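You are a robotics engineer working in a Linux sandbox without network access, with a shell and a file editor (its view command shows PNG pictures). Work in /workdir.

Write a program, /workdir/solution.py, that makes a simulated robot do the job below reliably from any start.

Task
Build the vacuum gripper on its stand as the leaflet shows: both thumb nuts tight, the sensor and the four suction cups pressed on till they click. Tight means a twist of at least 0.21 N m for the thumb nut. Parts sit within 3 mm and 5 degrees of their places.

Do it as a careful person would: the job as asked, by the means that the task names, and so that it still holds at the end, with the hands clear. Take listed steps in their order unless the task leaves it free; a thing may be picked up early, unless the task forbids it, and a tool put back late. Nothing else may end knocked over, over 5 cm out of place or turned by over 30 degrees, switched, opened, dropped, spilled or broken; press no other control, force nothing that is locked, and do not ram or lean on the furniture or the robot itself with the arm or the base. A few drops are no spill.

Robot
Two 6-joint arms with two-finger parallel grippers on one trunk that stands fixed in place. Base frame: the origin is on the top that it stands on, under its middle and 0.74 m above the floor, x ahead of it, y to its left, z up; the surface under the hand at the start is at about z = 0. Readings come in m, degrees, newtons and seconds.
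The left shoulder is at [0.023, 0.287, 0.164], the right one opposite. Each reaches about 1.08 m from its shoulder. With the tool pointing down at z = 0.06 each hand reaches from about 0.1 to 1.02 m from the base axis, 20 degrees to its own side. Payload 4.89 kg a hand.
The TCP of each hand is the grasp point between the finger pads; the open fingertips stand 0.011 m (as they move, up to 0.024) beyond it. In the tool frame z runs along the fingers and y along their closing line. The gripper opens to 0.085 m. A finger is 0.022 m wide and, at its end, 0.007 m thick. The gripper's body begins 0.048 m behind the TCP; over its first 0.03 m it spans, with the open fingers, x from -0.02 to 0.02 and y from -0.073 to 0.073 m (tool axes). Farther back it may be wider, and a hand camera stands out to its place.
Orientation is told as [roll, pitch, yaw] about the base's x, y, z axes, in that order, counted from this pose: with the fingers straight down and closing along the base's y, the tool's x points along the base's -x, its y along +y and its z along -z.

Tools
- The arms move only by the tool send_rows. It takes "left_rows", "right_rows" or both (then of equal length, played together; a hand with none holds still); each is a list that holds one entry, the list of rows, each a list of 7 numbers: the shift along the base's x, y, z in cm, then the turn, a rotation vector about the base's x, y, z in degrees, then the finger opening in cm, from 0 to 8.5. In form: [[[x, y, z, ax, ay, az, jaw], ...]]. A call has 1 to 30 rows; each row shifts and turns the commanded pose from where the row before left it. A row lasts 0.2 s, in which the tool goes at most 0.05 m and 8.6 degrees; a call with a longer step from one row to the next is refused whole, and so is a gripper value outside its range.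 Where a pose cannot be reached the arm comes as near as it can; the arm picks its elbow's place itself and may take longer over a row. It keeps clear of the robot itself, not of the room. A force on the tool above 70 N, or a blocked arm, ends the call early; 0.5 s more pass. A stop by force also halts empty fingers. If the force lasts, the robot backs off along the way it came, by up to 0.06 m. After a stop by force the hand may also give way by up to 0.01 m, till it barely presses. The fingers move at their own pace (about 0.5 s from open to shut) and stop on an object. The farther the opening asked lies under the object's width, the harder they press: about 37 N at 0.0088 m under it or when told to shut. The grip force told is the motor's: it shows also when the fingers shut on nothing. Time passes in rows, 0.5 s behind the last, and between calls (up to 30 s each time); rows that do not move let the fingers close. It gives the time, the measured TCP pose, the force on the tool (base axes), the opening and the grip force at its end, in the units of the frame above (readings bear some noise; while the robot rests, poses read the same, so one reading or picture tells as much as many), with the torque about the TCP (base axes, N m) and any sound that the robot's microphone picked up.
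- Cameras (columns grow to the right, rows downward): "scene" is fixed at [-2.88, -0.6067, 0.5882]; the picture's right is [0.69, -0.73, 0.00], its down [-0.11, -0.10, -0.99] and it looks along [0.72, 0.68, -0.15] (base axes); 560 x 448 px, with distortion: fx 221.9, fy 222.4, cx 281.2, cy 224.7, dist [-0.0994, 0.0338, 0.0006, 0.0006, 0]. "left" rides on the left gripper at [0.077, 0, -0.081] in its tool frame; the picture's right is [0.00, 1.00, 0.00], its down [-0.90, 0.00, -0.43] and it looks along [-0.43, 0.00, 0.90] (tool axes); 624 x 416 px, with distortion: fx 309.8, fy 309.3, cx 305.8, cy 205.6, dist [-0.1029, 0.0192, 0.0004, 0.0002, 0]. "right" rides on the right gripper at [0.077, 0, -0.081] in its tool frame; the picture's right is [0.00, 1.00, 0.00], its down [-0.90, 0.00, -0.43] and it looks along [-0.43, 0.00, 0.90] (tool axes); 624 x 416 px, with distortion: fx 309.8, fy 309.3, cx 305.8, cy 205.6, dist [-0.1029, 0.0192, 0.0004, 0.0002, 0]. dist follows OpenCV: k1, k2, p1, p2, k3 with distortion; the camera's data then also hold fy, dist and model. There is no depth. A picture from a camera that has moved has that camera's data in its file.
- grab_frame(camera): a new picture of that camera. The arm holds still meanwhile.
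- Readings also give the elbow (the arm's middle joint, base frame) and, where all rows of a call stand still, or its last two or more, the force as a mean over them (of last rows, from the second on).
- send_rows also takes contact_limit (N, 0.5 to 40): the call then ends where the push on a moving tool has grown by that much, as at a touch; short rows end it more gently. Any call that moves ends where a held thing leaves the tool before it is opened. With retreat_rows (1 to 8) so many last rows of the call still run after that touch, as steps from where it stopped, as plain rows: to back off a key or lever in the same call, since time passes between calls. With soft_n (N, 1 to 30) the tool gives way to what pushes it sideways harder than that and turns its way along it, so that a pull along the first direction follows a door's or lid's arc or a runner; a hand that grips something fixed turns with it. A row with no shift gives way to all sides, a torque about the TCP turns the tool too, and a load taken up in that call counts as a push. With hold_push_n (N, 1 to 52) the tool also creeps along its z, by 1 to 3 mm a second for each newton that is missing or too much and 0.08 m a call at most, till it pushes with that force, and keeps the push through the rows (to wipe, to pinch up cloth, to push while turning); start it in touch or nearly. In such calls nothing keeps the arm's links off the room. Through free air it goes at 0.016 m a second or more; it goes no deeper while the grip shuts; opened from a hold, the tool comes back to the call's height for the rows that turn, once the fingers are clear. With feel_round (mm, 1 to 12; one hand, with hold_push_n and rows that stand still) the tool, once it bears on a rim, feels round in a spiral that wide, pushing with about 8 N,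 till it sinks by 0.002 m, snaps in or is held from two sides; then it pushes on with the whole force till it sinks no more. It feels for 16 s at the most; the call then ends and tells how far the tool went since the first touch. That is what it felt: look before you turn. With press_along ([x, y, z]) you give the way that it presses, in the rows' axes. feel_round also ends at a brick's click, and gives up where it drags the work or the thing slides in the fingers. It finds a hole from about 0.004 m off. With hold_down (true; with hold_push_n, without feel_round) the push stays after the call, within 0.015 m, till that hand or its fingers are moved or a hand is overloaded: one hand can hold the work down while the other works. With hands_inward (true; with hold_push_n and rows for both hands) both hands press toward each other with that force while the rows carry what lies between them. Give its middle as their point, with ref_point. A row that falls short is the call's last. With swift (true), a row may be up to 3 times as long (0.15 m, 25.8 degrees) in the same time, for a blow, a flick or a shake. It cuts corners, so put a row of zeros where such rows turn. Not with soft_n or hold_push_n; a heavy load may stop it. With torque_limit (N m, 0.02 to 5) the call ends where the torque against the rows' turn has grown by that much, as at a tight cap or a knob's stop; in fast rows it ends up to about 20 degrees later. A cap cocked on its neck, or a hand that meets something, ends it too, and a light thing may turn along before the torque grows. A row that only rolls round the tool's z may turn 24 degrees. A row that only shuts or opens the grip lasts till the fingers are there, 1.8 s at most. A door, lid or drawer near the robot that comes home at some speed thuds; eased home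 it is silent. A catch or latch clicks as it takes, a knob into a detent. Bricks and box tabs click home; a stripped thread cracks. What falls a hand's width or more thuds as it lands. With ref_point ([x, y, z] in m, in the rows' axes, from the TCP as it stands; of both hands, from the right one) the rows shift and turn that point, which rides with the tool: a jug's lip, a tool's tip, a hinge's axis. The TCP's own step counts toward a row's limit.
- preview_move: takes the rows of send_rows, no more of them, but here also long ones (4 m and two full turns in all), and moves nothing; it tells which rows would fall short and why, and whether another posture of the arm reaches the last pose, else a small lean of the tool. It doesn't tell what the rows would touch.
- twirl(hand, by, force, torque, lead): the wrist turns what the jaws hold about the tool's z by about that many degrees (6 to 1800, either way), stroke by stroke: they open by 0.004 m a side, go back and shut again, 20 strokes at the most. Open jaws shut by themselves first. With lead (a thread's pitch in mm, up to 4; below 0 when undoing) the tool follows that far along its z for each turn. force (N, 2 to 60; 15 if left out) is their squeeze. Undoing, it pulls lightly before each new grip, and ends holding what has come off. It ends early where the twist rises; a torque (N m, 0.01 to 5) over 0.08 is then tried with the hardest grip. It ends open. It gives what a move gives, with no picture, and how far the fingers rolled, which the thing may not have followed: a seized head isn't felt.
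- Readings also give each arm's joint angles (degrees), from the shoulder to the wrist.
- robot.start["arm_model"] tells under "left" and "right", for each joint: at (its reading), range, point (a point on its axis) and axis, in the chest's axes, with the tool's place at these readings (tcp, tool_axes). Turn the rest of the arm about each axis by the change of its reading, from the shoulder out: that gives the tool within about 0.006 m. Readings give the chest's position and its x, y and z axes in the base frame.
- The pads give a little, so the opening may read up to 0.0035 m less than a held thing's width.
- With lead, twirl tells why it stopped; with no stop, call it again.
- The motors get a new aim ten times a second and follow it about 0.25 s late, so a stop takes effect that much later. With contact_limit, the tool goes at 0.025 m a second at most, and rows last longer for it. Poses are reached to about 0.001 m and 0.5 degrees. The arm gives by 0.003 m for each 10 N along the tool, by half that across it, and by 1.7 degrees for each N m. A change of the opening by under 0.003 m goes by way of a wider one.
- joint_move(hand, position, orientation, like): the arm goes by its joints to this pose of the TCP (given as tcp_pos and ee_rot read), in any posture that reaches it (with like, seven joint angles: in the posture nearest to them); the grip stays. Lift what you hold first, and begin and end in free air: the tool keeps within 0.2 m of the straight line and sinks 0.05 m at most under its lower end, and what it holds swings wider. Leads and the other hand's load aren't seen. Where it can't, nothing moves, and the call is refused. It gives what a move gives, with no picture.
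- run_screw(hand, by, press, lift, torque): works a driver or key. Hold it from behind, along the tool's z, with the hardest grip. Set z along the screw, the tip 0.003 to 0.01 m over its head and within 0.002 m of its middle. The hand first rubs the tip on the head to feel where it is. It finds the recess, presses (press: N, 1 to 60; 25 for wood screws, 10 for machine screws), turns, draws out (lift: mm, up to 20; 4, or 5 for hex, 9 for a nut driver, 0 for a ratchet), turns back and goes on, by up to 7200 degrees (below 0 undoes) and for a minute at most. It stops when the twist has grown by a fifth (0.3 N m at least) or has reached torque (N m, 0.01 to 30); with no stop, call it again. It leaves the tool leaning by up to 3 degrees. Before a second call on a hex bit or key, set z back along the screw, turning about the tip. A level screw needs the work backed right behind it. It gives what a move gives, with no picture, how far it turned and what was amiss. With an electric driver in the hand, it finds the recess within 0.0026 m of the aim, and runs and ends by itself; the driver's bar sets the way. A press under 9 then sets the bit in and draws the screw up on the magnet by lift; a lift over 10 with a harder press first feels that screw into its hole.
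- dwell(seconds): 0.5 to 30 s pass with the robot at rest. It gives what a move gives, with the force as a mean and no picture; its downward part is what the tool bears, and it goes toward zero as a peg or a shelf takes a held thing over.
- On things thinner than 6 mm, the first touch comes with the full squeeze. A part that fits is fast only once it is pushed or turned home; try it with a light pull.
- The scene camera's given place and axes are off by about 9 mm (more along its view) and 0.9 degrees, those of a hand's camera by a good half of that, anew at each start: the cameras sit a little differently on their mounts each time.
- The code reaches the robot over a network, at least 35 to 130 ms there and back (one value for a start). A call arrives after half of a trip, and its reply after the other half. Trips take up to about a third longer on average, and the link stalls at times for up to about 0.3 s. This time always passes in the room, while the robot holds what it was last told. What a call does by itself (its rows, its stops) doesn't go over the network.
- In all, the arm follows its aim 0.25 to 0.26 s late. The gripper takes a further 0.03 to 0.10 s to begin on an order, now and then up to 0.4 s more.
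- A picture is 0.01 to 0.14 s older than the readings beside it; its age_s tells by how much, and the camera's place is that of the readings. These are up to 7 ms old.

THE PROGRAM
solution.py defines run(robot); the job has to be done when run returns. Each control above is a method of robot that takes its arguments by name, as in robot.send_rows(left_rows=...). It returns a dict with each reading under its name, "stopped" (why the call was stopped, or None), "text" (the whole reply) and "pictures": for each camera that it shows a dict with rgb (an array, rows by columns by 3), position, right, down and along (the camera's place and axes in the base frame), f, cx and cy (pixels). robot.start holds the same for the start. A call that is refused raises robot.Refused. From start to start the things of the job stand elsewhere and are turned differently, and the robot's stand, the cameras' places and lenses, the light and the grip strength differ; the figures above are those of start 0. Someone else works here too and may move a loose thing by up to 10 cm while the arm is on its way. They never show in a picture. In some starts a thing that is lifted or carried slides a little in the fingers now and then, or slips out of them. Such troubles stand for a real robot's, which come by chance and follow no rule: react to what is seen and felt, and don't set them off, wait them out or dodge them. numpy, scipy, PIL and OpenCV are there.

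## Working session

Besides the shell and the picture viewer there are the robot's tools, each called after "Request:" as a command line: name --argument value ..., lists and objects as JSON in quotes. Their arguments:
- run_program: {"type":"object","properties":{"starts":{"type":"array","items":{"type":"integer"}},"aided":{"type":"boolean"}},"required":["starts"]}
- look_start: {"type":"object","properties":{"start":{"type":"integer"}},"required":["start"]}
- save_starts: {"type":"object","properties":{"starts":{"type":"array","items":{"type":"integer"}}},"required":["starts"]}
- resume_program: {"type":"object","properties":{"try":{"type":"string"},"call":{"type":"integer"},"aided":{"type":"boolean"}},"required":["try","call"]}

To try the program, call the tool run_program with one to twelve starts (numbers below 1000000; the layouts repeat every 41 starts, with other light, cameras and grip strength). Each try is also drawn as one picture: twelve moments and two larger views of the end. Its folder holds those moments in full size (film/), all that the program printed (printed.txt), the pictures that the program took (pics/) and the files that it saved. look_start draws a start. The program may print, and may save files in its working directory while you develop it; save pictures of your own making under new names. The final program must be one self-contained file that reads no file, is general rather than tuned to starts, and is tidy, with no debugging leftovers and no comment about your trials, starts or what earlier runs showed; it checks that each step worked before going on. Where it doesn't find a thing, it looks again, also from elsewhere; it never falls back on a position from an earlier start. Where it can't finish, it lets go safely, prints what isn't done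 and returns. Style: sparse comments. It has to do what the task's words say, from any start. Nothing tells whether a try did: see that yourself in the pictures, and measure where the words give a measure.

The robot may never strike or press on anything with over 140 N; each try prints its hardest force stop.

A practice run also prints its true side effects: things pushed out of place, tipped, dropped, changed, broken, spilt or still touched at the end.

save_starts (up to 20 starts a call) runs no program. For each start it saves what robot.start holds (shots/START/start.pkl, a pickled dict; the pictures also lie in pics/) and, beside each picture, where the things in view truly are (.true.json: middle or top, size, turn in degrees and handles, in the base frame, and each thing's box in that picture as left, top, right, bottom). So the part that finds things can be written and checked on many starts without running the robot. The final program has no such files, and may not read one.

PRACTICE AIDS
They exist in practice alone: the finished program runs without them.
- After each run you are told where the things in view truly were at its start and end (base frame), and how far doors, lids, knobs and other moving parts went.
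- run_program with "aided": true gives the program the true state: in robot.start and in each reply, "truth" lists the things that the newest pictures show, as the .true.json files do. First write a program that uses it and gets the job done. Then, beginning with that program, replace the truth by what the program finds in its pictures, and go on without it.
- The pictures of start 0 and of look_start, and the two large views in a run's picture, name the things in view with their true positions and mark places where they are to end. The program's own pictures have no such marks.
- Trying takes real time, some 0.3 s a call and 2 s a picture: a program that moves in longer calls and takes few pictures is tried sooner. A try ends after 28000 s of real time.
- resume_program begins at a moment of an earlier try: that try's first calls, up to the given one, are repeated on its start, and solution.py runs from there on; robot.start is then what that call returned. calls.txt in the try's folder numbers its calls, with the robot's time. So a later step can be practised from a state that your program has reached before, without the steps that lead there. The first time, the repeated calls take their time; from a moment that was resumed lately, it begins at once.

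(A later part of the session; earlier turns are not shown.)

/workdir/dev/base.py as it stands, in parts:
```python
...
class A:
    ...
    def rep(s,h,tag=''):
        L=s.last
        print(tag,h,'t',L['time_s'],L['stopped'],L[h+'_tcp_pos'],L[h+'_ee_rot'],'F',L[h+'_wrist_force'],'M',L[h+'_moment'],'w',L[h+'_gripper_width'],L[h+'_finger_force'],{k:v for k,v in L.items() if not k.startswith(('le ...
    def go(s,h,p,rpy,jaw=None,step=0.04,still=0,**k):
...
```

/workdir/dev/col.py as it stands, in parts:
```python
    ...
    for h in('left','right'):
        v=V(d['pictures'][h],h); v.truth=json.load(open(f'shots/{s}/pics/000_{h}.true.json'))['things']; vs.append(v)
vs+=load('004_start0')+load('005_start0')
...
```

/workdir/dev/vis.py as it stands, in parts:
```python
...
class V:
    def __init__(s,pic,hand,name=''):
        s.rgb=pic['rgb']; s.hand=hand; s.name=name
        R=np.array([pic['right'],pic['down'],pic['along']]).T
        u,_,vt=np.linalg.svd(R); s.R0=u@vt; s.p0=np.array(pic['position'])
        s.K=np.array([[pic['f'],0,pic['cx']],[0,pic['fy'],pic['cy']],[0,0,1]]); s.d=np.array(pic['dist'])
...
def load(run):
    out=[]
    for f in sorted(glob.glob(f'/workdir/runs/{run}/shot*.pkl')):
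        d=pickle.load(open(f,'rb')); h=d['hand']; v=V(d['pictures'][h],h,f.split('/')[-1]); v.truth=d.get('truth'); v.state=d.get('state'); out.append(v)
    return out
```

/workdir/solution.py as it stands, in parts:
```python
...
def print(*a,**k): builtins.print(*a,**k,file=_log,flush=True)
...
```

View /workdir/pics/m.png

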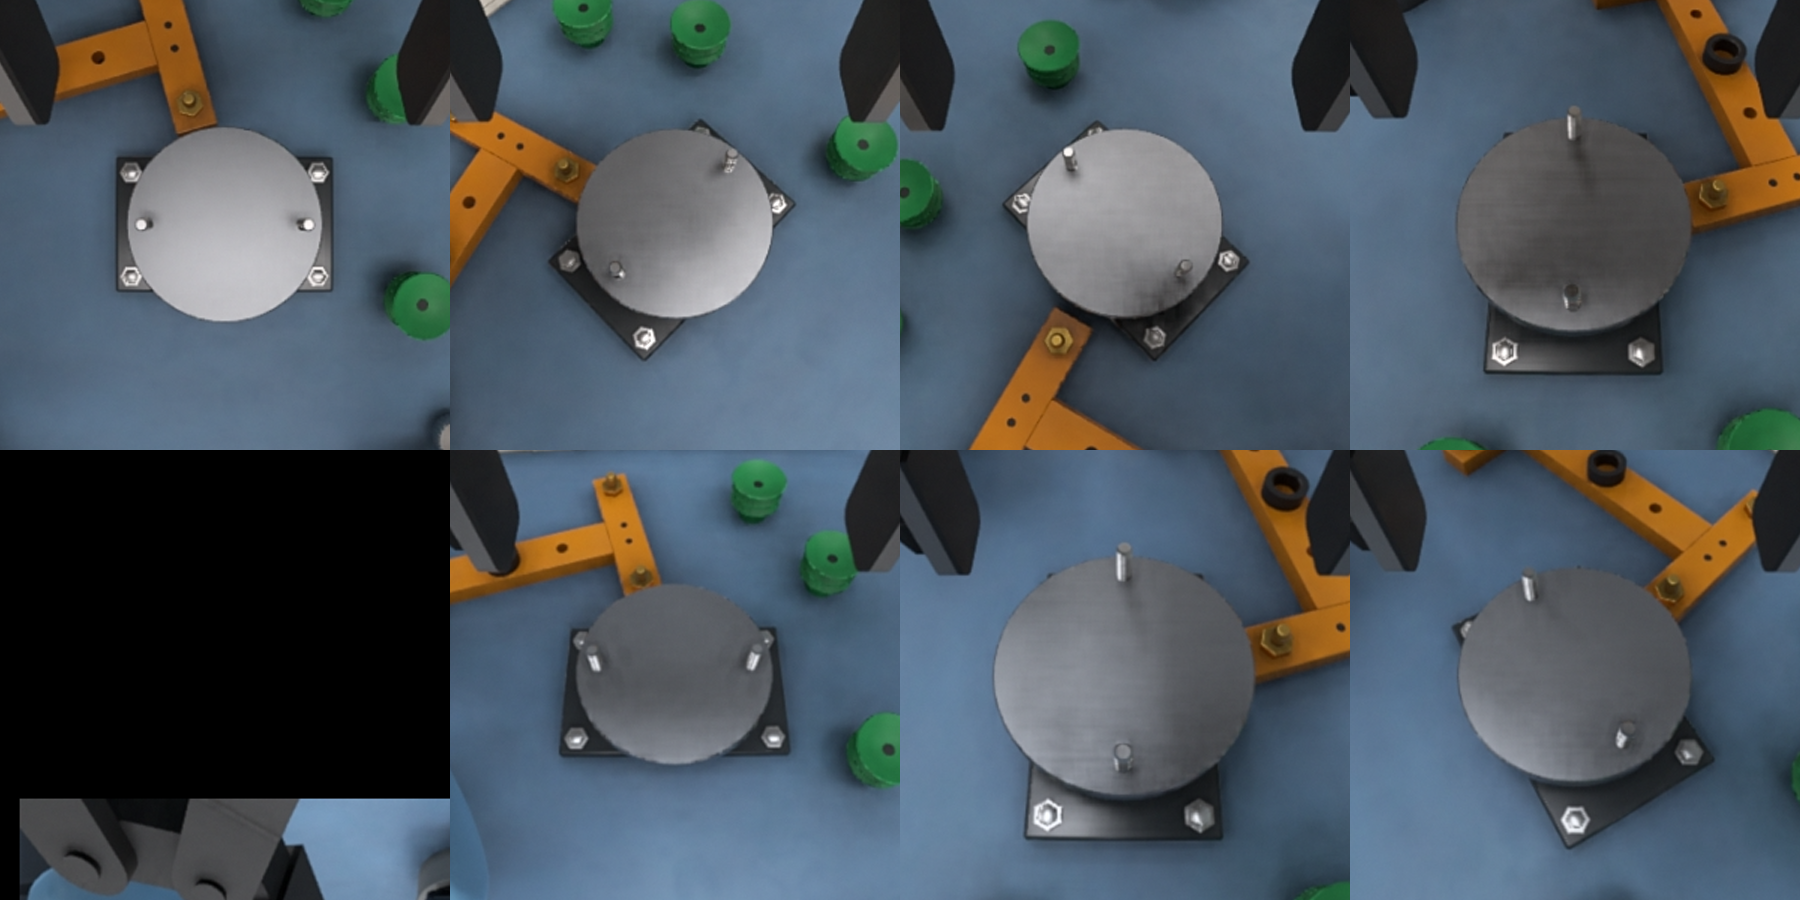

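```bash
mkdir -p /workdir/src; cd /workdir; cat > src/a_geom.py <<'E'
"""Build the vacuum gripper: frame on the stand, two thumb nuts, the sensor and four suction cups."""
from collections import namedtuple
from itertools import product

import cv2
import numpy as np
from scipy.ndimage import map_coordinates, maximum_filter
from scipy.optimize import least_squares
from scipy.spatial.transform import Rotation

HANDS = ("left", "right")
UP = np.array([0.0, 0.0, 1.0])

# Sizes in metres; grip_z is the TCP's height over the part's foot, opening the jaws' width round it.
Shape = namedtuple("Shape", "radius height width grip_z opening count")
SHAPES = {
    "frame": Shape(0.139, 0.034, 0.034, 0.0275, 0.056, 1),
    "nut": Shape(0.015, 0.019, 0.0295, 0.029, 0.050, 2),
    "sensor": Shape(0.0125, 0.038, 0.025, 0.036, 0.046, 1),
    "cup": Shape(0.023, 0.042, 0.045, 0.035, 0.066, 4),
}
DISC_RADIUS, DISC_TOP, STUD_TOP, STUD_X = 0.063, 0.046, 0.070, 0.05
BAR_TOP, SOCKET_TOP, BARB_TOP = 0.016, 0.028, 0.034
BARBS = list(product((-0.105, 0.105), (-0.0525, 0.0525)))
FRAME_BARS = ((0.0, 0.09, 0.017), (-0.105, 0.015, 0.07), (0.105, 0.015, 0.07))


class Trouble(Exception):
    """A step did not work out; it may be tried again."""


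# ---------------------------------------------------------------- geometry

def turn(yaw):
    c, s = np.cos(yaw), np.sin(yaw)
    return np.array([[c, -s, 0], [s, c, 0], [0, 0, 1]])


def rotvec(vector):
    return Rotation.from_rotvec(vector).as_matrix()


class Pose:
    def __init__(self, p, R=np.eye(3)):
        self.p, self.R = np.array(p, float), R

    def __matmul__(self, other):
        return Pose(self(other.p), self.R @ other.R)

    def __call__(self, points):
        return np.asarray(points) @ self.R.T + self.p

    def inverse(self):
        return Pose(-self.R.T @ self.p, self.R.T)

    def shifted(self, shift):
        return Pose(self.p + shift, self.R)

    def raised(self, height):
        return self.shifted(height * UP)

    def step_to(self, other):
        return np.r_[other.p - self.p, Rotation.from_matrix(other.R @ self.R.T).as_rotvec()]

    def stepped(self, step):
        return Pose(self.p + step[:3], rotvec(step[3:]) @ self.R)

    @property
    def yaw(self):
        return np.arctan2(self.R[1, 0], self.R[0, 0])


def flat(x, y, yaw=0.0, z=0.0):
    return Pose([x, y, z], turn(yaw))


def tool_rotation(yaw, lean=0.0):
    """Fingers down; a positive lean tips them toward the camera's side."""
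    return turn(yaw) @ rotvec([0, lean, 0]) @ np.diag([-1.0, 1.0, -1.0])


def apart(a, b):
    return float(np.hypot(a[0] - b[0], a[1] - b[1]))


def block(pose, x, y, half_x, half_y, rounding, bottom, top):
    """An upright box with rounded corners, given in the axes of a flat pose."""
    cx, cy, z = pose([x, y, 0])
    return [cx, cy, pose.yaw, half_x, half_y, rounding, z + bottom, z + top]


def block_distance(points, blocks):
    b = np.array(blocks)
    dx, dy, z = points[..., 0, None] - b[:, 0], points[..., 1, None] - b[:, 1], points[..., 2, None]
    c, s = np.cos(b[:, 2]), np.sin(b[:, 2])
    u, v = abs(c * dx + s * dy) - b[:, 3], abs(c * dy - s * dx) - b[:, 4]
    side = np.hypot(np.maximum(u, 0), np.maximum(v, 0)) + np.minimum(np.maximum(u, v), 0) - b[:, 5]
    level = np.maximum(b[:, 6] - z, z - b[:, 7])
    outside = np.hypot(np.maximum(side, 0), np.maximum(level, 0))
    return (outside + np.minimum(np.maximum(side, level), 0)).min(-1)


def blocks_of(kind, pose):
    if kind == "frame":
        return ([block(pose, x, 0, hx, hy, 0, 0, BAR_TOP) for x, hx, hy in FRAME_BARS]
                + [block(pose, x, y, 0, 0, 0.008, 0, BARB_TOP) for x, y in BARBS]
                + [block(pose, 0, 0, 0, 0, 0.015, 0, SOCKET_TOP)])
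    if kind == "stand":
        return [block(pose, 0, 0, 0.08, 0.05, 0, 0, 0.014),
                block(pose, 0, 0, 0, 0, DISC_RADIUS, 0, DISC_TOP),
                block(pose, 0, 0, STUD_X, 0, 0.004, 0, STUD_TOP)]
    if kind == "leaflet":
        return [block(pose, 0.097 + 0.075 * f, 0, 0.097 - 0.075 * f, 0.215, 0.012, 0, 0.265 * f + 0.04)
                for f in np.arange(0, 1, 0.125)]
    if kind == "rest":
        return [block(pose, 0, 0, 0, 0, 0.029, 0, 0.013)]
    return [block(pose, 0, 0, 0, 0, SHAPES[kind].radius, 0, SHAPES[kind].height)]


def balls_of(kind):
    """Spheres (x, y, z, radius) that cover a part, in its own axes."""
    if kind != "frame":
        shape = SHAPES[kind]
        return np.array([[0, 0, shape.height / 2, max(shape.radius, shape.height / 2) + 0.002]])
    bar = [[x, 0, 0.014, 0.02] for x in np.linspace(-0.075, 0.075, 7)]
    ends = [[x, y, 0.014, 0.021] for x in (-0.105, 0.105) for y in np.linspace(-0.056, 0.056, 5)]
    return np.array(bar + ends)


def fingertip(opening):
    """How far the fingertips stand beyond the TCP."""
    return np.sqrt(0.057 ** 2 - (opening / 2 - 0.005) ** 2) - 0.032


def gripper_balls(opening):
    """Spheres that cover the gripper and its camera, in the tool's axes."""
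    tip, half = fingertip(opening), opening / 2
    balls = [[0.082, 0, -0.098, 0.021], [0.052, 0, -0.114, 0.012], [-0.042, 0, -0.1, 0.024]]
    balls += [[0, 0, z, 0.04] for z in (-0.125, -0.165)]
    for s in (-1, 1):
        balls += [[x, s * (half + 0.006), tip - z, 0.007] for x in (-0.005, 0.005) for z in (0.007, 0.018, 0.03)]
        balls += [[0, s * (half + 0.008), tip - 0.043, 0.013], [0, s * (half + 0.018), tip - 0.06, 0.016],
                  [0, s * (0.04 + 0.4 * half), tip - 0.078, 0.016], [0, s * (0.046 + 0.2 * half), tip - 0.096, 0.017],
                  [0, s * 0.02, -0.073, 0.026]]
    return np.array(balls)


MAST = [block(flat(0, 0), 0, 0, 0, 0, 0.05, 0, 0.09), block(flat(0, 0), 0, 0, 0.095, 0.026, 0, 0.085, 0.115),
        block(flat(0, 0), -0.04, 0, 0.04, 0, 0.02, 0.1, 1.0)]


class Arm:
    """Kinematics of one arm in its elbow-up posture; the left arm mirrors the right one."""
    UPPER, FORE, OFFSET, WRIST, HAND = 0.425, 0.392, 0.134, 0.1, 0.242
    RADII = np.array([0.075, 0.062, 0.062, 0.062, 0.062] + [0.048] * 5 + [0.06] * 4
                     + [0.042] * 6 + [0.04] * 7)
    INNER, OUTER = slice(0, 10), slice(22, None)

    def __init__(self, hand, start):
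        model = start["arm_model"][hand]
        self.base = np.array(model["point"][0]) + start["chest position"]
        self.limits = np.radians(np.delete(model["range"], 2, 0) + np.array([4, -4]))
        self.mirror = np.array([1, -1 if hand == "left" else 1, 1])

    def solve(self, pose):
        """The joint angles for a pose of the tool, or None."""
        x, z = pose.R[:, 0] * self.mirror, pose.R[:, 2] * self.mirror
        centre = (pose.p - self.base) * self.mirror - self.HAND * z
        reach = np.hypot(*centre[:2])
        if reach < self.OFFSET + 0.03:
            return None
        q1 = np.arctan2(centre[1], centre[0]) - np.arcsin(self.OFFSET / reach)
        out, side = turn(q1).T[:2]
        slope = np.arctan2(-z[2], z @ out)
        link = np.sin(slope) * out + np.cos(slope) * UP
        wrist = centre - self.WRIST * link
        a, b = wrist @ out, wrist[2]
        bend = (a * a + b * b - self.UPPER ** 2 - self.FORE ** 2) / (2 * self.UPPER * self.FORE)
        if abs(bend) > 0.95 and bend > 0 or bend < -1:
            return None
        q3 = np.arccos(bend)
        q2 = np.arctan2(a, b) - np.arctan2(self.FORE * np.sin(q3), self.UPPER + self.FORE * bend)
        q = np.array([q1, q2, q3, q2 + q3 - slope + np.pi / 2, np.arccos(z @ side),
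                      np.arctan2(x @ np.cross(link, z), -x @ link)])
        return q if np.all((q > self.limits[:, 0]) & (q < self.limits[:, 1])) else None

    def links(self, joints):
        """For rows of joint angles: the centres of the arm's spheres, the TCP and the tool's axes."""
        q1, q2, q3, q4, q5, q6 = np.atleast_2d(joints).T[..., None]
        out, side = np.hstack([np.cos(q1), np.sin(q1), 0 * q1]), np.hstack([-np.sin(q1), np.cos(q1), 0 * q1])

        def along(angle):
            return np.sin(angle) * out + np.cos(angle) * UP

        elbow = self.UPPER * along(q2)
        wrist = elbow + self.FORE * along(q2 + q3)
        link = along(q2 + q3 - q4 + np.pi / 2)
        z = np.sin(q5) * along(q2 + q3 - q4 + np.pi) + np.cos(q5) * side
        x = np.sin(q6) * np.cross(link, z) - np.cos(q6) * link
        centre = wrist + self.OFFSET * side + self.WRIST * link
        balls = [0 * out - h * UP for h in (0.14, 0.07, 0)] + [0.075 * side, 0.145 * side]
        balls += [0.138 * side + f * elbow for f in np.linspace(0.18, 0.85, 5)]
        balls += [elbow + s * side for s in (0.145, 0.09, 0.04, 0)]
        balls += [elbow + f * (wrist - elbow) + 0.007 * side for f in np.linspace(0.18, 1, 6)]
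        balls += [wrist + s * side for s in (-0.02, 0.07)] + [centre - s * link for s in (0.115, 0.06)]
        balls += [centre + s * z for s in (-0.035, 0, 0.04)]
        x, z = x * self.mirror, z * self.mirror
        return (np.stack(balls, 1) * self.mirror + self.base,
                centre * self.mirror + self.base + self.HAND * z, np.stack([x, np.cross(z, x), z], -1))

    def pose(self, joints):
        _, tcp, axes = self.links(joints)
        return Pose(tcp[0], axes[0])

    def balls(self, joints, tool_balls):
        centres, tcp, axes = self.links(joints)
        tool = tool_balls[:, :3] @ axes.transpose(0, 2, 1) + tcp[:, None]
        return np.concatenate([centres, tool], 1), np.r_[self.RADII, tool_balls[:, 3]]


E
cat > src/b_vision.py <<'E'
# ---------------------------------------------------------------- vision

CELL = 0.003
GRID = np.stack(np.meshgrid(np.arange(-0.12, 0.78, CELL), np.arange(-0.95, 0.95, CELL), indexing="ij"), -1)
Seen = namedtuple("Seen", "kind pose score")


class View:
    """A hand camera's picture. The mount (shift and turn of the camera) is shared by all its views."""

    def __init__(self, picture, mount, robot_balls):
        self.rgb = picture["rgb"].astype(np.float32)
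        u, _, vt = np.linalg.svd(np.array([picture["right"], picture["down"], picture["along"]]).T)
        self.given, self.mount = Pose(picture["position"], u @ vt), mount
        self.focal = np.array([picture["f"], picture["fy"]])
        self.middle, self.dist = np.array([picture["cx"], picture["cy"]]), picture["dist"]
        self.clear = self.free_of(*robot_balls)
        self.colours = self.classify()

    def camera(self, mount=None):
        mount = self.mount if mount is None else mount
        return self.given @ Pose(mount[:3], rotvec(mount[3:]))

    def project(self, points, mount=None):
        local = self.camera(mount).inverse()(points)
        x, y = np.moveaxis(local[..., :2] / np.maximum(local[..., 2:], 1e-3), -1, 0)
        k1, k2, p1, p2 = self.dist[:4]
        r2 = x * x + y * y
        gain = 1 + k1 * np.minimum(r2, 2.5) + k2 * np.minimum(r2, 2.5) ** 2
        bent = np.stack([x * gain + 2 * p1 * x * y + p2 * (r2 + 2 * x * x),
                         y * gain + p1 * (r2 + 2 * y * y) + 2 * p2 * x * y], -1)
        return np.where(local[..., 2:] > 1e-3, bent * self.focal + self.middle, -1e3)

    def free_of(self, centres, radii):
        """The pixels that the robot does not cover."""
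        mask = np.ones(self.rgb.shape[:2], np.float32)
        camera = self.camera()
        angles = np.linspace(0, 2 * np.pi, 16, endpoint=False)[:, None]
        for centre, radius in zip(centres, radii):
            ray = centre - camera.p
            distance = np.linalg.norm(ray)
            if ray @ camera.R[:, 2] < 1.3 * radius:
                continue
            a = np.cross(ray, camera.R[:, 0])
            a /= np.linalg.norm(a)
            rim = centre + (1.1 * radius + 0.003) * (np.cos(angles) * a + np.sin(angles) * np.cross(a, ray / distance))
            if (camera.inverse()(rim)[:, 2] > 0.005).all():
                cv2.fillConvexPoly(mask, cv2.convexHull(np.clip(self.project(rim), -3e3, 3e3).astype(np.int32)), 0)
        return mask

    def classify(self):
        """Colour masks, with the table's own colour as the white balance."""
        smooth = cv2.GaussianBlur(self.rgb, (0, 0), 0.8) + 2
        r, g, b = np.moveaxis(smooth, -1, 0)
        bluish = (b > 1.25 * r) & (b > g) & (g > r) & (b > 50)
        table = np.median(smooth[bluish], 0) if bluish.mean() > 0.02 else np.array([90, 115, 138])
        r, g, b = np.moveaxis(np.log(smooth / table), -1, 0)
        red, blue = r - g, b - g
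        warm, violet = 0.75 * red - 0.66 * blue, 0.66 * red + 0.75 * blue
        grey = (warm > 0.11) & (warm < 0.55) & (abs(violet) < 0.13)
        masks = {
            "table": (abs(warm - 0.0) < 0.11) & (abs(violet) < 0.08) & (abs(g) < 0.9),
            "grey": grey, "paper": grey & (g > 0.15), "dark": g < -0.5,
            "green": (violet < -0.35) & (red < 0.1),
            "orange": (red > 0.42) & (blue < -0.55) & (red < 1.1),
            "red": (red > 0.85) & (blue > -0.5),
            "blue": blue > 0.16,
        }
        masks = {name: mask * self.clear for name, mask in masks.items()}
        return dict(masks, clear=self.clear, light=g.astype(np.float32))

    def sample(self, names, points):
        pixels = self.project(points).astype(np.float32)
        pixels = pixels.reshape(-1, pixels.shape[-2], 2)
        return [cv2.remap(self.colours[name], pixels, None, cv2.INTER_LINEAR).reshape(points.shape[:-1])
                for name in names]

    def from_above(self, names, z):
        """The masks as maps of the table's grid, for things at height z."""
        return self.sample(names, np.dstack([GRID, np.full(GRID.shape[:2], z)]))

    def contrast(self, pixels, normals):
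        """The colour step across the given lines; 0 where the picture does not show them."""
        def colour(at):
            return np.stack([map_coordinates(self.rgb[..., c], [at[..., 1], at[..., 0]], order=1, mode="nearest")
                             for c in range(3)], -1)

        along = normals[..., ::-1] * [1, -1]
        step = sum(colour(pixels + k * along + 0.75 * normals) - colour(pixels + k * along - 0.75 * normals)
                   for k in (-0.7, 0.7))
        return np.linalg.norm(step, axis=-1) / 2

    def shows(self, pixels):
        return map_coordinates(self.clear, [pixels[..., 1], pixels[..., 0]], order=0) > 0.5

    def edge_lines(self, kind, pose):
        """The model's edge points, their pixels and the edges' normals in the picture."""
        points, tangents = outline(kind, pose.inverse()(self.camera().p))
        pixels = self.project(pose(points))
        along = self.project(pose(points + 1e-4 * tangents)) - pixels + 1e-9
        return points, pixels, along[:, ::-1] * [1, -1] / np.linalg.norm(along, axis=1)[:, None]

    def match(self, kind, pose, reach):
        """Pairs the model's edge points with the strongest edges within reach (pixels)."""
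        points, pixels, normals = self.edge_lines(kind, pose)
        offsets = np.arange(-reach, reach + 0.01, 0.25)
        profile = self.contrast(pixels[:, None] + offsets[:, None] * normals[:, None], normals[:, None])
        peak = profile[:, 1:-1].argmax(1) + 1
        a, b, c = (profile[np.arange(len(peak)), peak + k] for k in (-1, 0, 1))
        offset = offsets[peak] + 0.125 * (a - c) / np.minimum(a - 2 * b + c, -1e-6)
        shown = self.shows(pixels)
        good = shown & (b > 6) & (b >= a) & (b >= c)
        support = np.sum(good & (abs(offset) < 0.8)) / max(shown.sum(), 0.6 * len(points))
        return (points[good], (pixels + offset[:, None] * normals)[good], normals[good]), support


def circle(x, y, z, radius, count):
    angles = np.linspace(0, 2 * np.pi, count, endpoint=False)
    out = np.c_[np.cos(angles), np.sin(angles), 0 * angles]
    return [x, y, z] + radius * out, np.cross(UP, out)


def prism(corners, top, eye, spacing):
    """The silhouette of a slab whose corners run anticlockwise."""
    lines = []
    for a, b in zip(np.array(corners), np.roll(corners, -1, 0)):
        length = np.linalg.norm(b - a)
        along = np.r_[b - a, 0] / length
        facing = np.cross(along, UP)[:2] @ (eye[:2] - a) > 0
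        steps = np.arange(0.004, length - 0.003, spacing)[:, None]
        lines.append((np.r_[a, 0 if facing else top] + steps * along, np.tile(along, (len(steps), 1))))
    return lines


def outline(kind, eye):
    """Points and tangents of the edges that a thing shows to an eye, in the thing's own axes."""
    if kind == "nut":
        lines = [circle(0, 0, 0.019, 0.0135, 48), circle(0, 0, 0.019, 0.0042, 24)]
    elif kind == "sensor":
        lines = [circle(0, 0, 0.0372, 0.009, 40), circle(0, 0, 0.036, 0.0125, 32)]
    elif kind == "cup":
        lines = [circle(0, 0, 0.0415, 0.0228, 60), circle(0, 0, 0.035, 0.004, 24)]
    elif kind == "frame":
        half = [(-0.09, -0.017), (0.09, -0.017), (0.09, -0.07), (0.12, -0.07), (0.12, 0.07), (0.09, 0.07)]
        lines = prism(half + [(-x, -y) for x, y in half], BAR_TOP, eye, 0.005)
        lines += [circle(x, 0, BAR_TOP, 0.0046, 16) for x in (-STUD_X, STUD_X)]
        lines += [circle(x, y, BAR_TOP, 0.0024, 10) for x in (-0.105, 0.105) for y in (-0.009, 0.009)]
    else:
        points, tangents = circle(0, 0, DISC_TOP, DISC_RADIUS, 120)
        away = points[:, :2] @ eye[:2] < DISC_RADIUS ** 2
        lines = [(points[away], tangents[away])]
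        for points, tangents in prism([(-0.08, -0.05), (0.08, -0.05), (0.08, 0.05), (-0.08, 0.05)], 0.006, eye, 0.004):
            crossing = points + (eye - points) * ((DISC_TOP - points[:, 2:]) / (eye[2] - points[:, 2:]))
            free = np.hypot(*crossing.T[:2]) > DISC_RADIUS + 0.006
            lines.append((points[free], tangents[free]))
    return np.vstack([line[0] for line in lines]), np.vstack([line[1] for line in lines])


def misfit(view, matches, pose, mount=None):
    points, pixels, normals = matches
    return ((view.project(pose(points), mount) - pixels) * normals).sum(1)


def robust_fit(residual, size, softness):
    return least_squares(residual, np.zeros(size), loss="cauchy", f_scale=softness, x_scale=1e-3, max_nfev=25).x


FLAT, ROUND = (0.02, 0.02, 0, 0, 0, 0.2), (0.02, 0.02, 0, 0, 0, 0)


def refine(views, kind, pose, freedom, reaches=(3, 1.5, 1.5)):
    """Fits a thing's edges to the pictures. The freedom is how far each of its six coordinates may give."""
    free = np.flatnonzero(freedom)
    start, spread = pose, np.array(freedom)[free]

    def moved(x):
        step = np.zeros(6)
        step[free] = x
        return pose.stepped(step)

    for reach in reaches:
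        matches = [view.match(kind, pose, reach)[0] for view in views]
        drift = start.step_to(pose)[free]
        pose = moved(robust_fit(
            lambda x: np.concatenate([misfit(v, m, moved(x)) for v, m in zip(views, matches)]
                                     + [0.3 * (drift + x) / spread]), len(free), reach / 5))
    return pose, float(np.mean([view.match(kind, pose, 1.5)[1] for view in views]))


def locate(view, kind, guess, spread, turns=(0.0,)):
    """Searches round a guess for a thing that lies flat, then fits it."""
    step = 1.2 * np.linalg.norm(guess.p - view.camera().p) / view.focal[0]
    axis = np.arange(-spread, spread + step, step)
    shifts = np.array([(x, y, 0) for x, y in product(axis, axis)])
    best = (-1.0, guess)
    for angle in turns:
        pose = Pose(guess.p, turn(angle) @ guess.R)
        points, _, normals = view.edge_lines(kind, pose)
        few = slice(None, None, 1 + len(points) // 90)
        pixels = view.project(pose(points[few]) + shifts[:, None])
        scores = (np.sqrt(np.minimum(view.contrast(pixels, normals[few]), 40)) * view.shows(pixels)).mean(1)
        if scores.max() > best[0]:
            best = (scores.max(), pose.shifted(shifts[scores.argmax()]))
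    return refine([view], kind, best[1], FLAT if kind in ("frame", "stand") else ROUND)


def calibrate(views, poses, kind):
    """Finds the camera's mount and the thing's pose from views of it, each with its own fitted pose."""
    mount = views[0].mount
    pose = poses[0]
    spread = np.array([0.005] * 3 + [0.01] * 3)

    def moved(x):
        return pose.stepped(np.r_[x[6:8], 0, 0, 0, x[8]])

    for reach in (4, 3, 1.5, 1.5):
        matches = [view.match(kind, own, reach)[0] for view, own in zip(views, poses)]
        x = robust_fit(
            lambda x: np.concatenate([misfit(v, m, moved(x), mount + x[:6]) for v, m in zip(views, matches)]
                                     + [0.3 * (mount + x[:6]) / spread]), 9, 5.0 if reach > 3 else reach / 5)
        mount += x[:6]
        pose = moved(x)
        poses = [pose] * len(views)
    return pose, float(np.median([view.match(kind, pose, 1.5)[1] for view in views]))


def kernel(inside, extent, yaw=0.0):
    """An averaging kernel over the region inside(x, y), turned by yaw."""
    n = int(extent / CELL) + 1
    a, b = CELL * np.mgrid[-n:n + 1, -n:n + 1]
    mask = inside(np.cos(yaw) * a + np.sin(yaw) * b, np.cos(yaw) * b - np.sin(yaw) * a).astype(np.float32)
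    return mask / mask.sum()


def mean_over(image, weights):
    return cv2.filter2D(image, -1, weights, borderType=cv2.BORDER_CONSTANT)


def ring_mean(image, inner, outer):
    return mean_over(image, kernel(lambda x, y: (np.hypot(x, y) >= inner) & (np.hypot(x, y) <= outer), outer))


def peaks(kind, score, valid, spacing):
    score = np.where(valid, score, 0)
    top = (score > 0) & (score == maximum_filter(score, int(spacing / CELL) | 1))
    return [Seen(kind, flat(*GRID[i, j]), float(score[i, j])) for i, j in np.argwhere(top)]


def find_small(view):
    """Cups, nuts, the sensor and its rest: patches of their colour and size with bare table round them."""
    found = []
    eye = view.camera().p
    steep = np.hypot(*np.moveaxis(GRID - eye[:2], -1, 0)) / eye[2]
    for kind, colour, z, radius in (("cup", "green", 0.028, 0.023), ("sensor", "blue", 0.027, 0.015),
                                    ("nut", "grey", 0.015, 0.014), ("rest", "dark", 0.01, 0.025)):
        body, table, clear, light, grey = view.from_above([colour, "table", "clear", "light", "grey"], z)
        filled = ring_mean(body, 0, radius)
        shown = ring_mean(clear, radius + 0.012, radius + 0.022)
        bare = ring_mean(table, radius + 0.012, radius + 0.022) / np.maximum(shown, 0.6)
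        valid = (steep < 1.3) & (ring_mean(clear, 0, radius) > 0.85) & (bare > 0.45)
        valid &= filled > (0.3 if kind == "sensor" else 0.65)
        if kind == "nut":
            bore = ring_mean(light, 0.006, 0.011) - ring_mean(light, 0, 0.0035)
            valid &= (maximum_filter(bore, 5) > 0.15) | (bare > 0.85)
            valid &= ring_mean(grey, 0.019, 0.025) < 0.4
        if kind == "rest":
            valid &= ring_mean(grey, 0.014, 0.023) > 0.6
        found += peaks(kind, filled + 0.5 * bare - 0.2 * steep, valid, 0.05)
    return found


def blend(views, names, z):
    """Maps of how often a cell shows each colour, among the views that see it."""
    *sums, count = sum(np.array(view.from_above(list(names) + ["clear"], z)) for view in views)
    return [total / np.maximum(count, 1) for total in sums]


def best_template(kind, layers, extent, yaws, valid=True):
    """The flat pose at which the weighted means of the maps over their regions sum highest."""
    best = Seen(kind, None, 0.0)
    for yaw in yaws:
        score = valid * sum(weight * mean_over(image, kernel(inside, extent, yaw)) for image, inside, weight in layers)
        cell = np.unravel_index(score.argmax(), score.shape)
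        if score[cell] > best.score:
            best = Seen(kind, flat(*GRID[cell], yaw), float(score[cell]))
    return best


def find_frame(views):
    def bars(x, y, margin=0.0):
        return np.any([(abs(x - c) < hx + margin) & (abs(y) < hy + margin) for c, hx, hy in FRAME_BARS], 0)

    orange, = blend(views, ["orange"], 0.012)
    layers = [(orange, bars, 1.0), (orange, lambda x, y: bars(x, y, 0.025) & ~bars(x, y, 0.008), -1.0)]
    return best_template("frame", layers, 0.175, np.radians(np.arange(0, 180, 4)))


def find_stand(views):
    grey, table = blend(views, ["grey", "table"], DISC_TOP)
    layers = [(grey, lambda x, y: np.hypot(x, y) < DISC_RADIUS, 0.6),
              (table, lambda x, y: abs(np.hypot(x, y) - 0.085) < 0.015, 0.4)]
    return best_template("stand", layers, 0.1, [0.0])


def find_leaflet(views):
    """The middle of the leaflet's foot, with x pointing to its back."""
    paper, table = blend(views, ["paper", "table"], 0.0)
    layers = [(paper, lambda x, y: (x > 0) & (x < 0.03) & (abs(y) < 0.21), 0.5),
              (table, lambda x, y: (x < 0) & (x > -0.03) & (abs(y) < 0.21), 0.3),
              (table, lambda x, y: (abs(x - 0.015) < 0.02) & (abs(abs(y) - 0.235) < 0.02), 0.2)]
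    return best_template("leaflet", layers, 0.26, np.radians(np.arange(-40, 41, 2.5)), GRID[..., 0] < 0.68)


def find_bins(views):
    red = sum(view.from_above(["red"], 0.07)[0] * view.from_above(["red"], 0.01)[0] for view in views) > 0.5
    red = cv2.morphologyEx(red.astype(np.uint8), cv2.MORPH_CLOSE, np.ones((15, 15), np.uint8))
    bins = []
    for contour in cv2.findContours(red, cv2.RETR_EXTERNAL, cv2.CHAIN_APPROX_SIMPLE)[0]:
        if cv2.contourArea(contour) * CELL ** 2 > 0.001:
            cells = GRID[contour[:, 0, 1], contour[:, 0, 0]].astype(np.float32)
            middle, size, angle = cv2.minAreaRect(cells)
            bins.append(block(flat(*middle, np.radians(angle)), 0, 0, size[0] / 2, size[1] / 2, 0.015, 0, 0.085))
    return bins


E
cat > dev/lib.py <<'E'
import pickle,glob,json,time
exec(open('/workdir/src/a_geom.py').read()+open('/workdir/src/b_vision.py').read())
np.set_printoptions(precision=4,suppress=True,linewidth=200)
S0=pickle.load(open('/workdir/shots/0/start.pkl','rb'))
ARMS={h:Arm(h,S0) for h in HANDS}
def jq(st,h): return np.radians(np.delete(st[h+'_joint angles'],2))
def rballs(st):
    b=[ARMS[h].balls(jq(st,h),gripper_balls(max(st[h+'_gripper_width'],0))) for h in HANDS]
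    return np.vstack([x[0][0] for x in b]),np.concatenate([x[1] for x in b])
def loadv(run,mounts=None):
    mounts=mounts or {h:np.zeros(6) for h in HANDS}; out=[]
    for f in sorted(glob.glob(f'/workdir/runs/{run}/shot*.pkl')):
        d=pickle.load(open(f,'rb')); h=d['hand']; v=View(d['pictures'][h],mounts[h],rballs(d['state'])); v.hand=h; v.truth=d.get('truth'); v.state=d['state']; out.append(v)
    return out
def paint(v):
    im=v.rgb.astype(np.uint8).copy(); c=v.colours
    o=np.zeros_like(im)
    for n,col in(('table',(60,90,120)),('grey',(150,150,150)),('paper',(255,255,255)),('green',(0,255,0)),('orange',(255,160,0)),('red',(255,0,0)),('blue',(0,0,255))): o[c[n]>0.5]=col
    o[c['clear']<0.5]=im[c['clear']<0.5]//2+np.array([60,0,60],np.uint8)
    return o[...,::-1].copy()
def draw(v,kind,pose,half=40,sc=5):
    X,px,_=v.edge_lines(kind,pose); c=px.mean(0)
    M=np.array([[sc,0,-sc*(c[0]-half)],[0,sc,-sc*(c[1]-half)]]); im=cv2.warpAffine(v.rgb[...,::-1].astype(np.uint8),M,(int(2*half*sc),)*2,flags=cv2.INTER_CUBIC)
    for q in px: cv2.circle(im,tuple(np.round(M@[*q,1]).astype(int).tolist()),1,(255,0,255),-1)
    return im[::-1,::-1].copy()
def sheet(ims,cols,f='/workdir/pics/m.png'):
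    ims=list(ims); ims+=[np.zeros_like(ims[0])]*(-len(ims)%cols)
    cv2.imwrite(f,np.vstack([np.hstack(ims[i:i+cols]) for i in range(0,len(ims),cols)]))
E
cat > dev/t1.py <<'E'
exec(open('/workdir/dev/lib.py').read())
vs=loadv('004_start0')
e=[]
for v in vs:
    for h in HANDS:
        q=jq(v.state,h); P=ARMS[h].pose(q)
        T=Pose(v.state[h+'_tcp_pos'],Rotation.from_euler('xyz',v.state[h+'_ee_rot'],degrees=True).as_matrix()@np.diag([-1.,1,-1]))
        s=ARMS[h].solve(P); e.append(np.r_[P.step_to(T),np.nan if s is None else abs(s-q).max()])
print(np.nanmax(abs(np.array(e)),0),np.isnan(e).sum())
vs=loadv('010_start8')+[vs[4]]
sheet([paint(v)[::-1,::-1] for v in vs],3)
E
python3 dev/t1.py
```

```text
[0.0007 0.0008 0.0011 0.0015 0.0015 0.0026 0.    ] 1
```

View /workdir/pics/m.png

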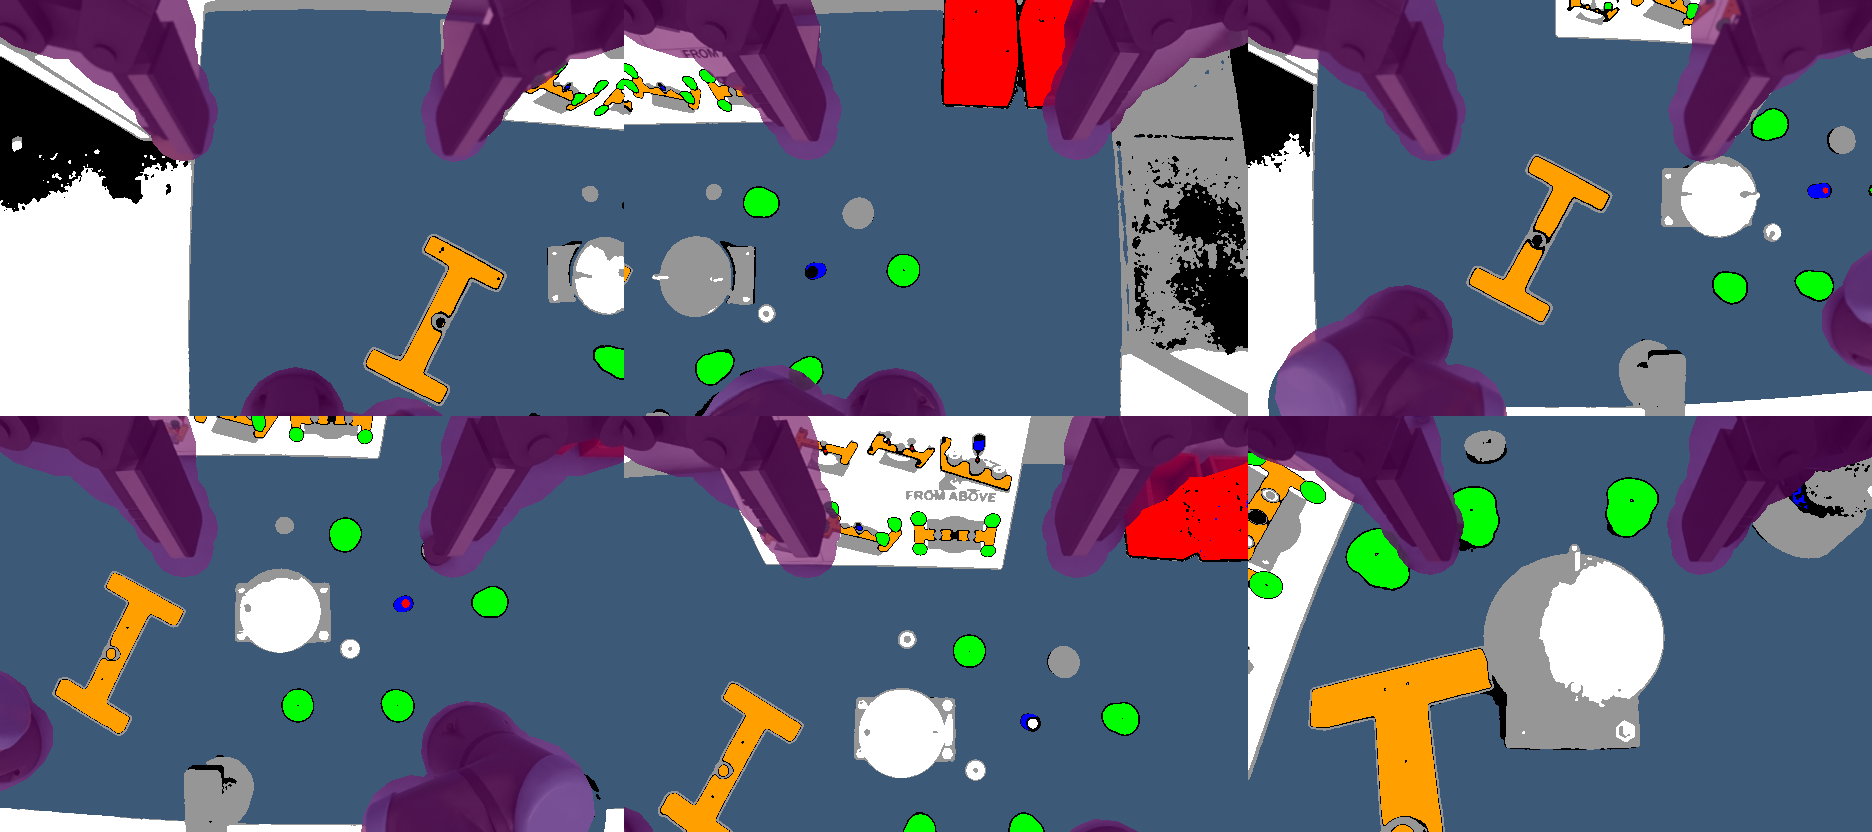

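```bash
cd /workdir; python3 - <<'E'
s=open('src/a_geom.py').read()
old=s[s.index("MAST = ["):s.index("class Arm:")]
new='''MAST = np.array([[0, 0, 0.015, 0.054], [0, 0, 0.06, 0.045]]
                + [[x, 0, 0.098, 0.03] for x in np.linspace(-0.075, 0.075, 6)]
                + [[-0.11 * (z - 0.1), 0, z, 0.022] for z in np.arange(0.13, 0.8, 0.035)])


'''
open('src/a_geom.py','w').write(s.replace(old,new))
s=open('dev/lib.py').read()
s=s.replace("return np.vstack([x[0][0] for x in b]),np.concatenate([x[1] for x in b])","return np.vstack([x[0][0] for x in b]+[MAST[:,:3]]),np.concatenate([x[1] for x in b]+[MAST[:,3]])")
open('dev/lib.py','w').write(s)
E
cat > dev/t2.py <<'E'
exec(open('/workdir/dev/lib.py').read())
K={'gripper frame':'frame','carton sensor':'sensor','suction cup':'cup','thumb nut':'nut','sensor rest':'rest','leaflet':'leaflet','parts bin':'bin'}
for s in range(1,13):
    t0=time.time(); vs=loadv(f'010_start{s}'); T={}
    for v in vs:
        for t in v.truth: T[(K[t['name']],tuple(t['centre']))]=t
    t1=time.time(); hits={k:[] for k in T if k[0] in('cup','nut','sensor','rest')}; fp=[]
    for i,v in enumerate(vs):
        for d in find_small(v):
            m=[k for k in hits if k[0]==d.kind and apart(k[1],d.pose.p)<0.025]
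            if m: hits[m[0]].append(round(apart(m[0][1],d.pose.p)*1000))
            else: fp.append((i,d.kind,d.pose.p[:2].round(2).tolist(),round(d.score,2)))
    t2=time.time(); f=find_frame(vs); st=find_stand(vs); lf=find_leaflet(vs); b=find_bins(vs); t3=time.time()
    g=lambda n:[t for k,t in T.items() if k[0]==n][0]
    L=g('leaflet'); yaw=np.radians(L['yaw']+90); foot=flat(*L['centre'][:2],yaw)([-0.0965,0,0])
    print(s,' '.join(f"{k[0][0]}{len(v)}:{max(v,default=-1)}" for k,v in hits.items()),'FP',fp)
    print('   frame %.2f %.0fmm %.0f'%(f.score,1e3*apart(f.pose.p,g('frame')['centre']),(np.degrees(f.pose.yaw)-g('frame')['yaw']+90)%180-90),'stand %.2f %.0f'%(st.score,1e3*apart(st.pose.p,np.array(g('rest')['centre'])-[0.105,-0.26,0])),'leaf %.2f'%lf.score,(1e3*(lf.pose.p-foot))[:2].round(),round(np.degrees(lf.pose.yaw-yaw)),'bins',np.round(b,2)[:,:5].tolist(),'t %.1f %.1f %.1f'%(t1-t0,t2-t1,t3-t2))
E
python3 dev/t2.py
cat > dev/t3.py <<'E'
exec(open('/workdir/dev/lib.py').read())
cal=pickle.load(open('/workdir/dev/cal0.pkl','rb'))
for h,sets in(('left',[range(12),[0,4,9,2],[0,5,9,2],[5,8,10,2],[3,8,2],[0,2,5,8]]),('right',[range(14,23),[14,18,16,20],[14,19,16,22],[14,16,19]])):
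  for idx in sets:
    allv=loadv('004_start0'); vs=[allv[i] for i in idx]; t0=time.time()
    r=[locate(v,'stand',flat(0.25,0.155,np.pi/2),0.02,np.radians([-4,0,4])) for v in vs]
    P,sup=calibrate(vs,[x[0] for x in r],'stand')
    print(h,list(idx),np.round([x[1] for x in r],2),P.p[:2]*1e3,np.degrees(P.yaw).round(2),round(sup,2),(vs[0].mount-cal[h][:6])*1e3,round(time.time()-t0,1))
E
python3 dev/t3.py
```

```text
left [0, 1, 2, 3, 4, 5, 6, 7, 8, 9, 10, 11] [0.57 0.56 0.4  0.57 0.54 0.56 0.67 0.56 0.48 0.63 0.56 0.65] [245.2488 150.345 ] 89.83 0.9 [-0.039   0.6081 -0.4722  1.7272 -0.0016  2.5585] 3.4
left [0, 4, 9, 2] [0.57 0.54 0.63 0.4 ] [245.1598 150.3819] 89.89 0.88 [-0.3605  0.8616 -0.4754  3.208   1.3428  1.8757] 1.3
left [0, 5, 9, 2] [0.57 0.56 0.63 0.4 ] [245.4766 150.3068] 90.09 0.9 [-0.4135  0.9297 -0.1586  2.6986  1.1328 -2.8661] 1.1
left [5, 8, 10, 2] [0.56 0.48 0.56 0.4 ] [245.557  150.0898] 90.3 0.92 [-1.0591  0.6338  0.1038  1.243   3.1253 -5.2847] 1.2
left [3, 8, 2] [0.57 0.48 0.4 ] [245.5046 150.2709] 90.15 0.96 [-0.8838  0.133   0.1539 -0.8192  2.9347 -1.966 ] 0.9
left [0, 2, 5, 8] [0.57 0.4  0.56 0.48] [245.5589 150.1465] 90.22 0.92 [-0.7726  0.7282  0.0635  1.6131  2.0523 -3.1049] 1.2
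right [14, 15, 16, 17, 18, 19, 20, 21, 22] [0.9  0.91 0.94 0.98 0.85 0.88 0.95 0.96 0.67] [245.3136 150.7553] 90.02 0.92 [-0.2521 -0.3584 -0.211  -2.1086  1.2478 -1.6385] 2.3
right [14, 18, 16, 20] [0.9  0.85 0.94 0.95] [245.3198 150.7206] 90.12 0.92 [-0.2239 -0.5458 -0.1319 -2.9443  1.0711 -4.5292] 1.1
right [14, 19, 16, 22] [0.9  0.88 0.94 0.67] [245.1804 150.9185] 90.05 0.92 [-0.1132 -0.8032 -0.1933 -3.4548  1.2919 -2.339 ] 1.1
right [14, 16, 19] [0.9  0.94 0.88] [245.248  150.8966] 89.87 0.9 [-0.1485 -0.6544 -0.0745 -3.0873  1.263   1.0236] 0.8Traceback (most recent call last):
  File "/workdir/dev/t2.py", line 15, in <module>
    L=g('leaflet'); yaw=np.radians(L['yaw']+90); foot=flat(*L['centre'][:2],yaw)([-0.0965,0,0])
  File "/workdir/dev/t2.py", line 14, in <lambda>
    g=lambda n:[t for k,t in T.items() if k[0]==n][0]
               ~~~~~~~~~~~~~~~~~~~~~~~~~~~~~~~~~~~^^^
IndexError: list index out of range
```

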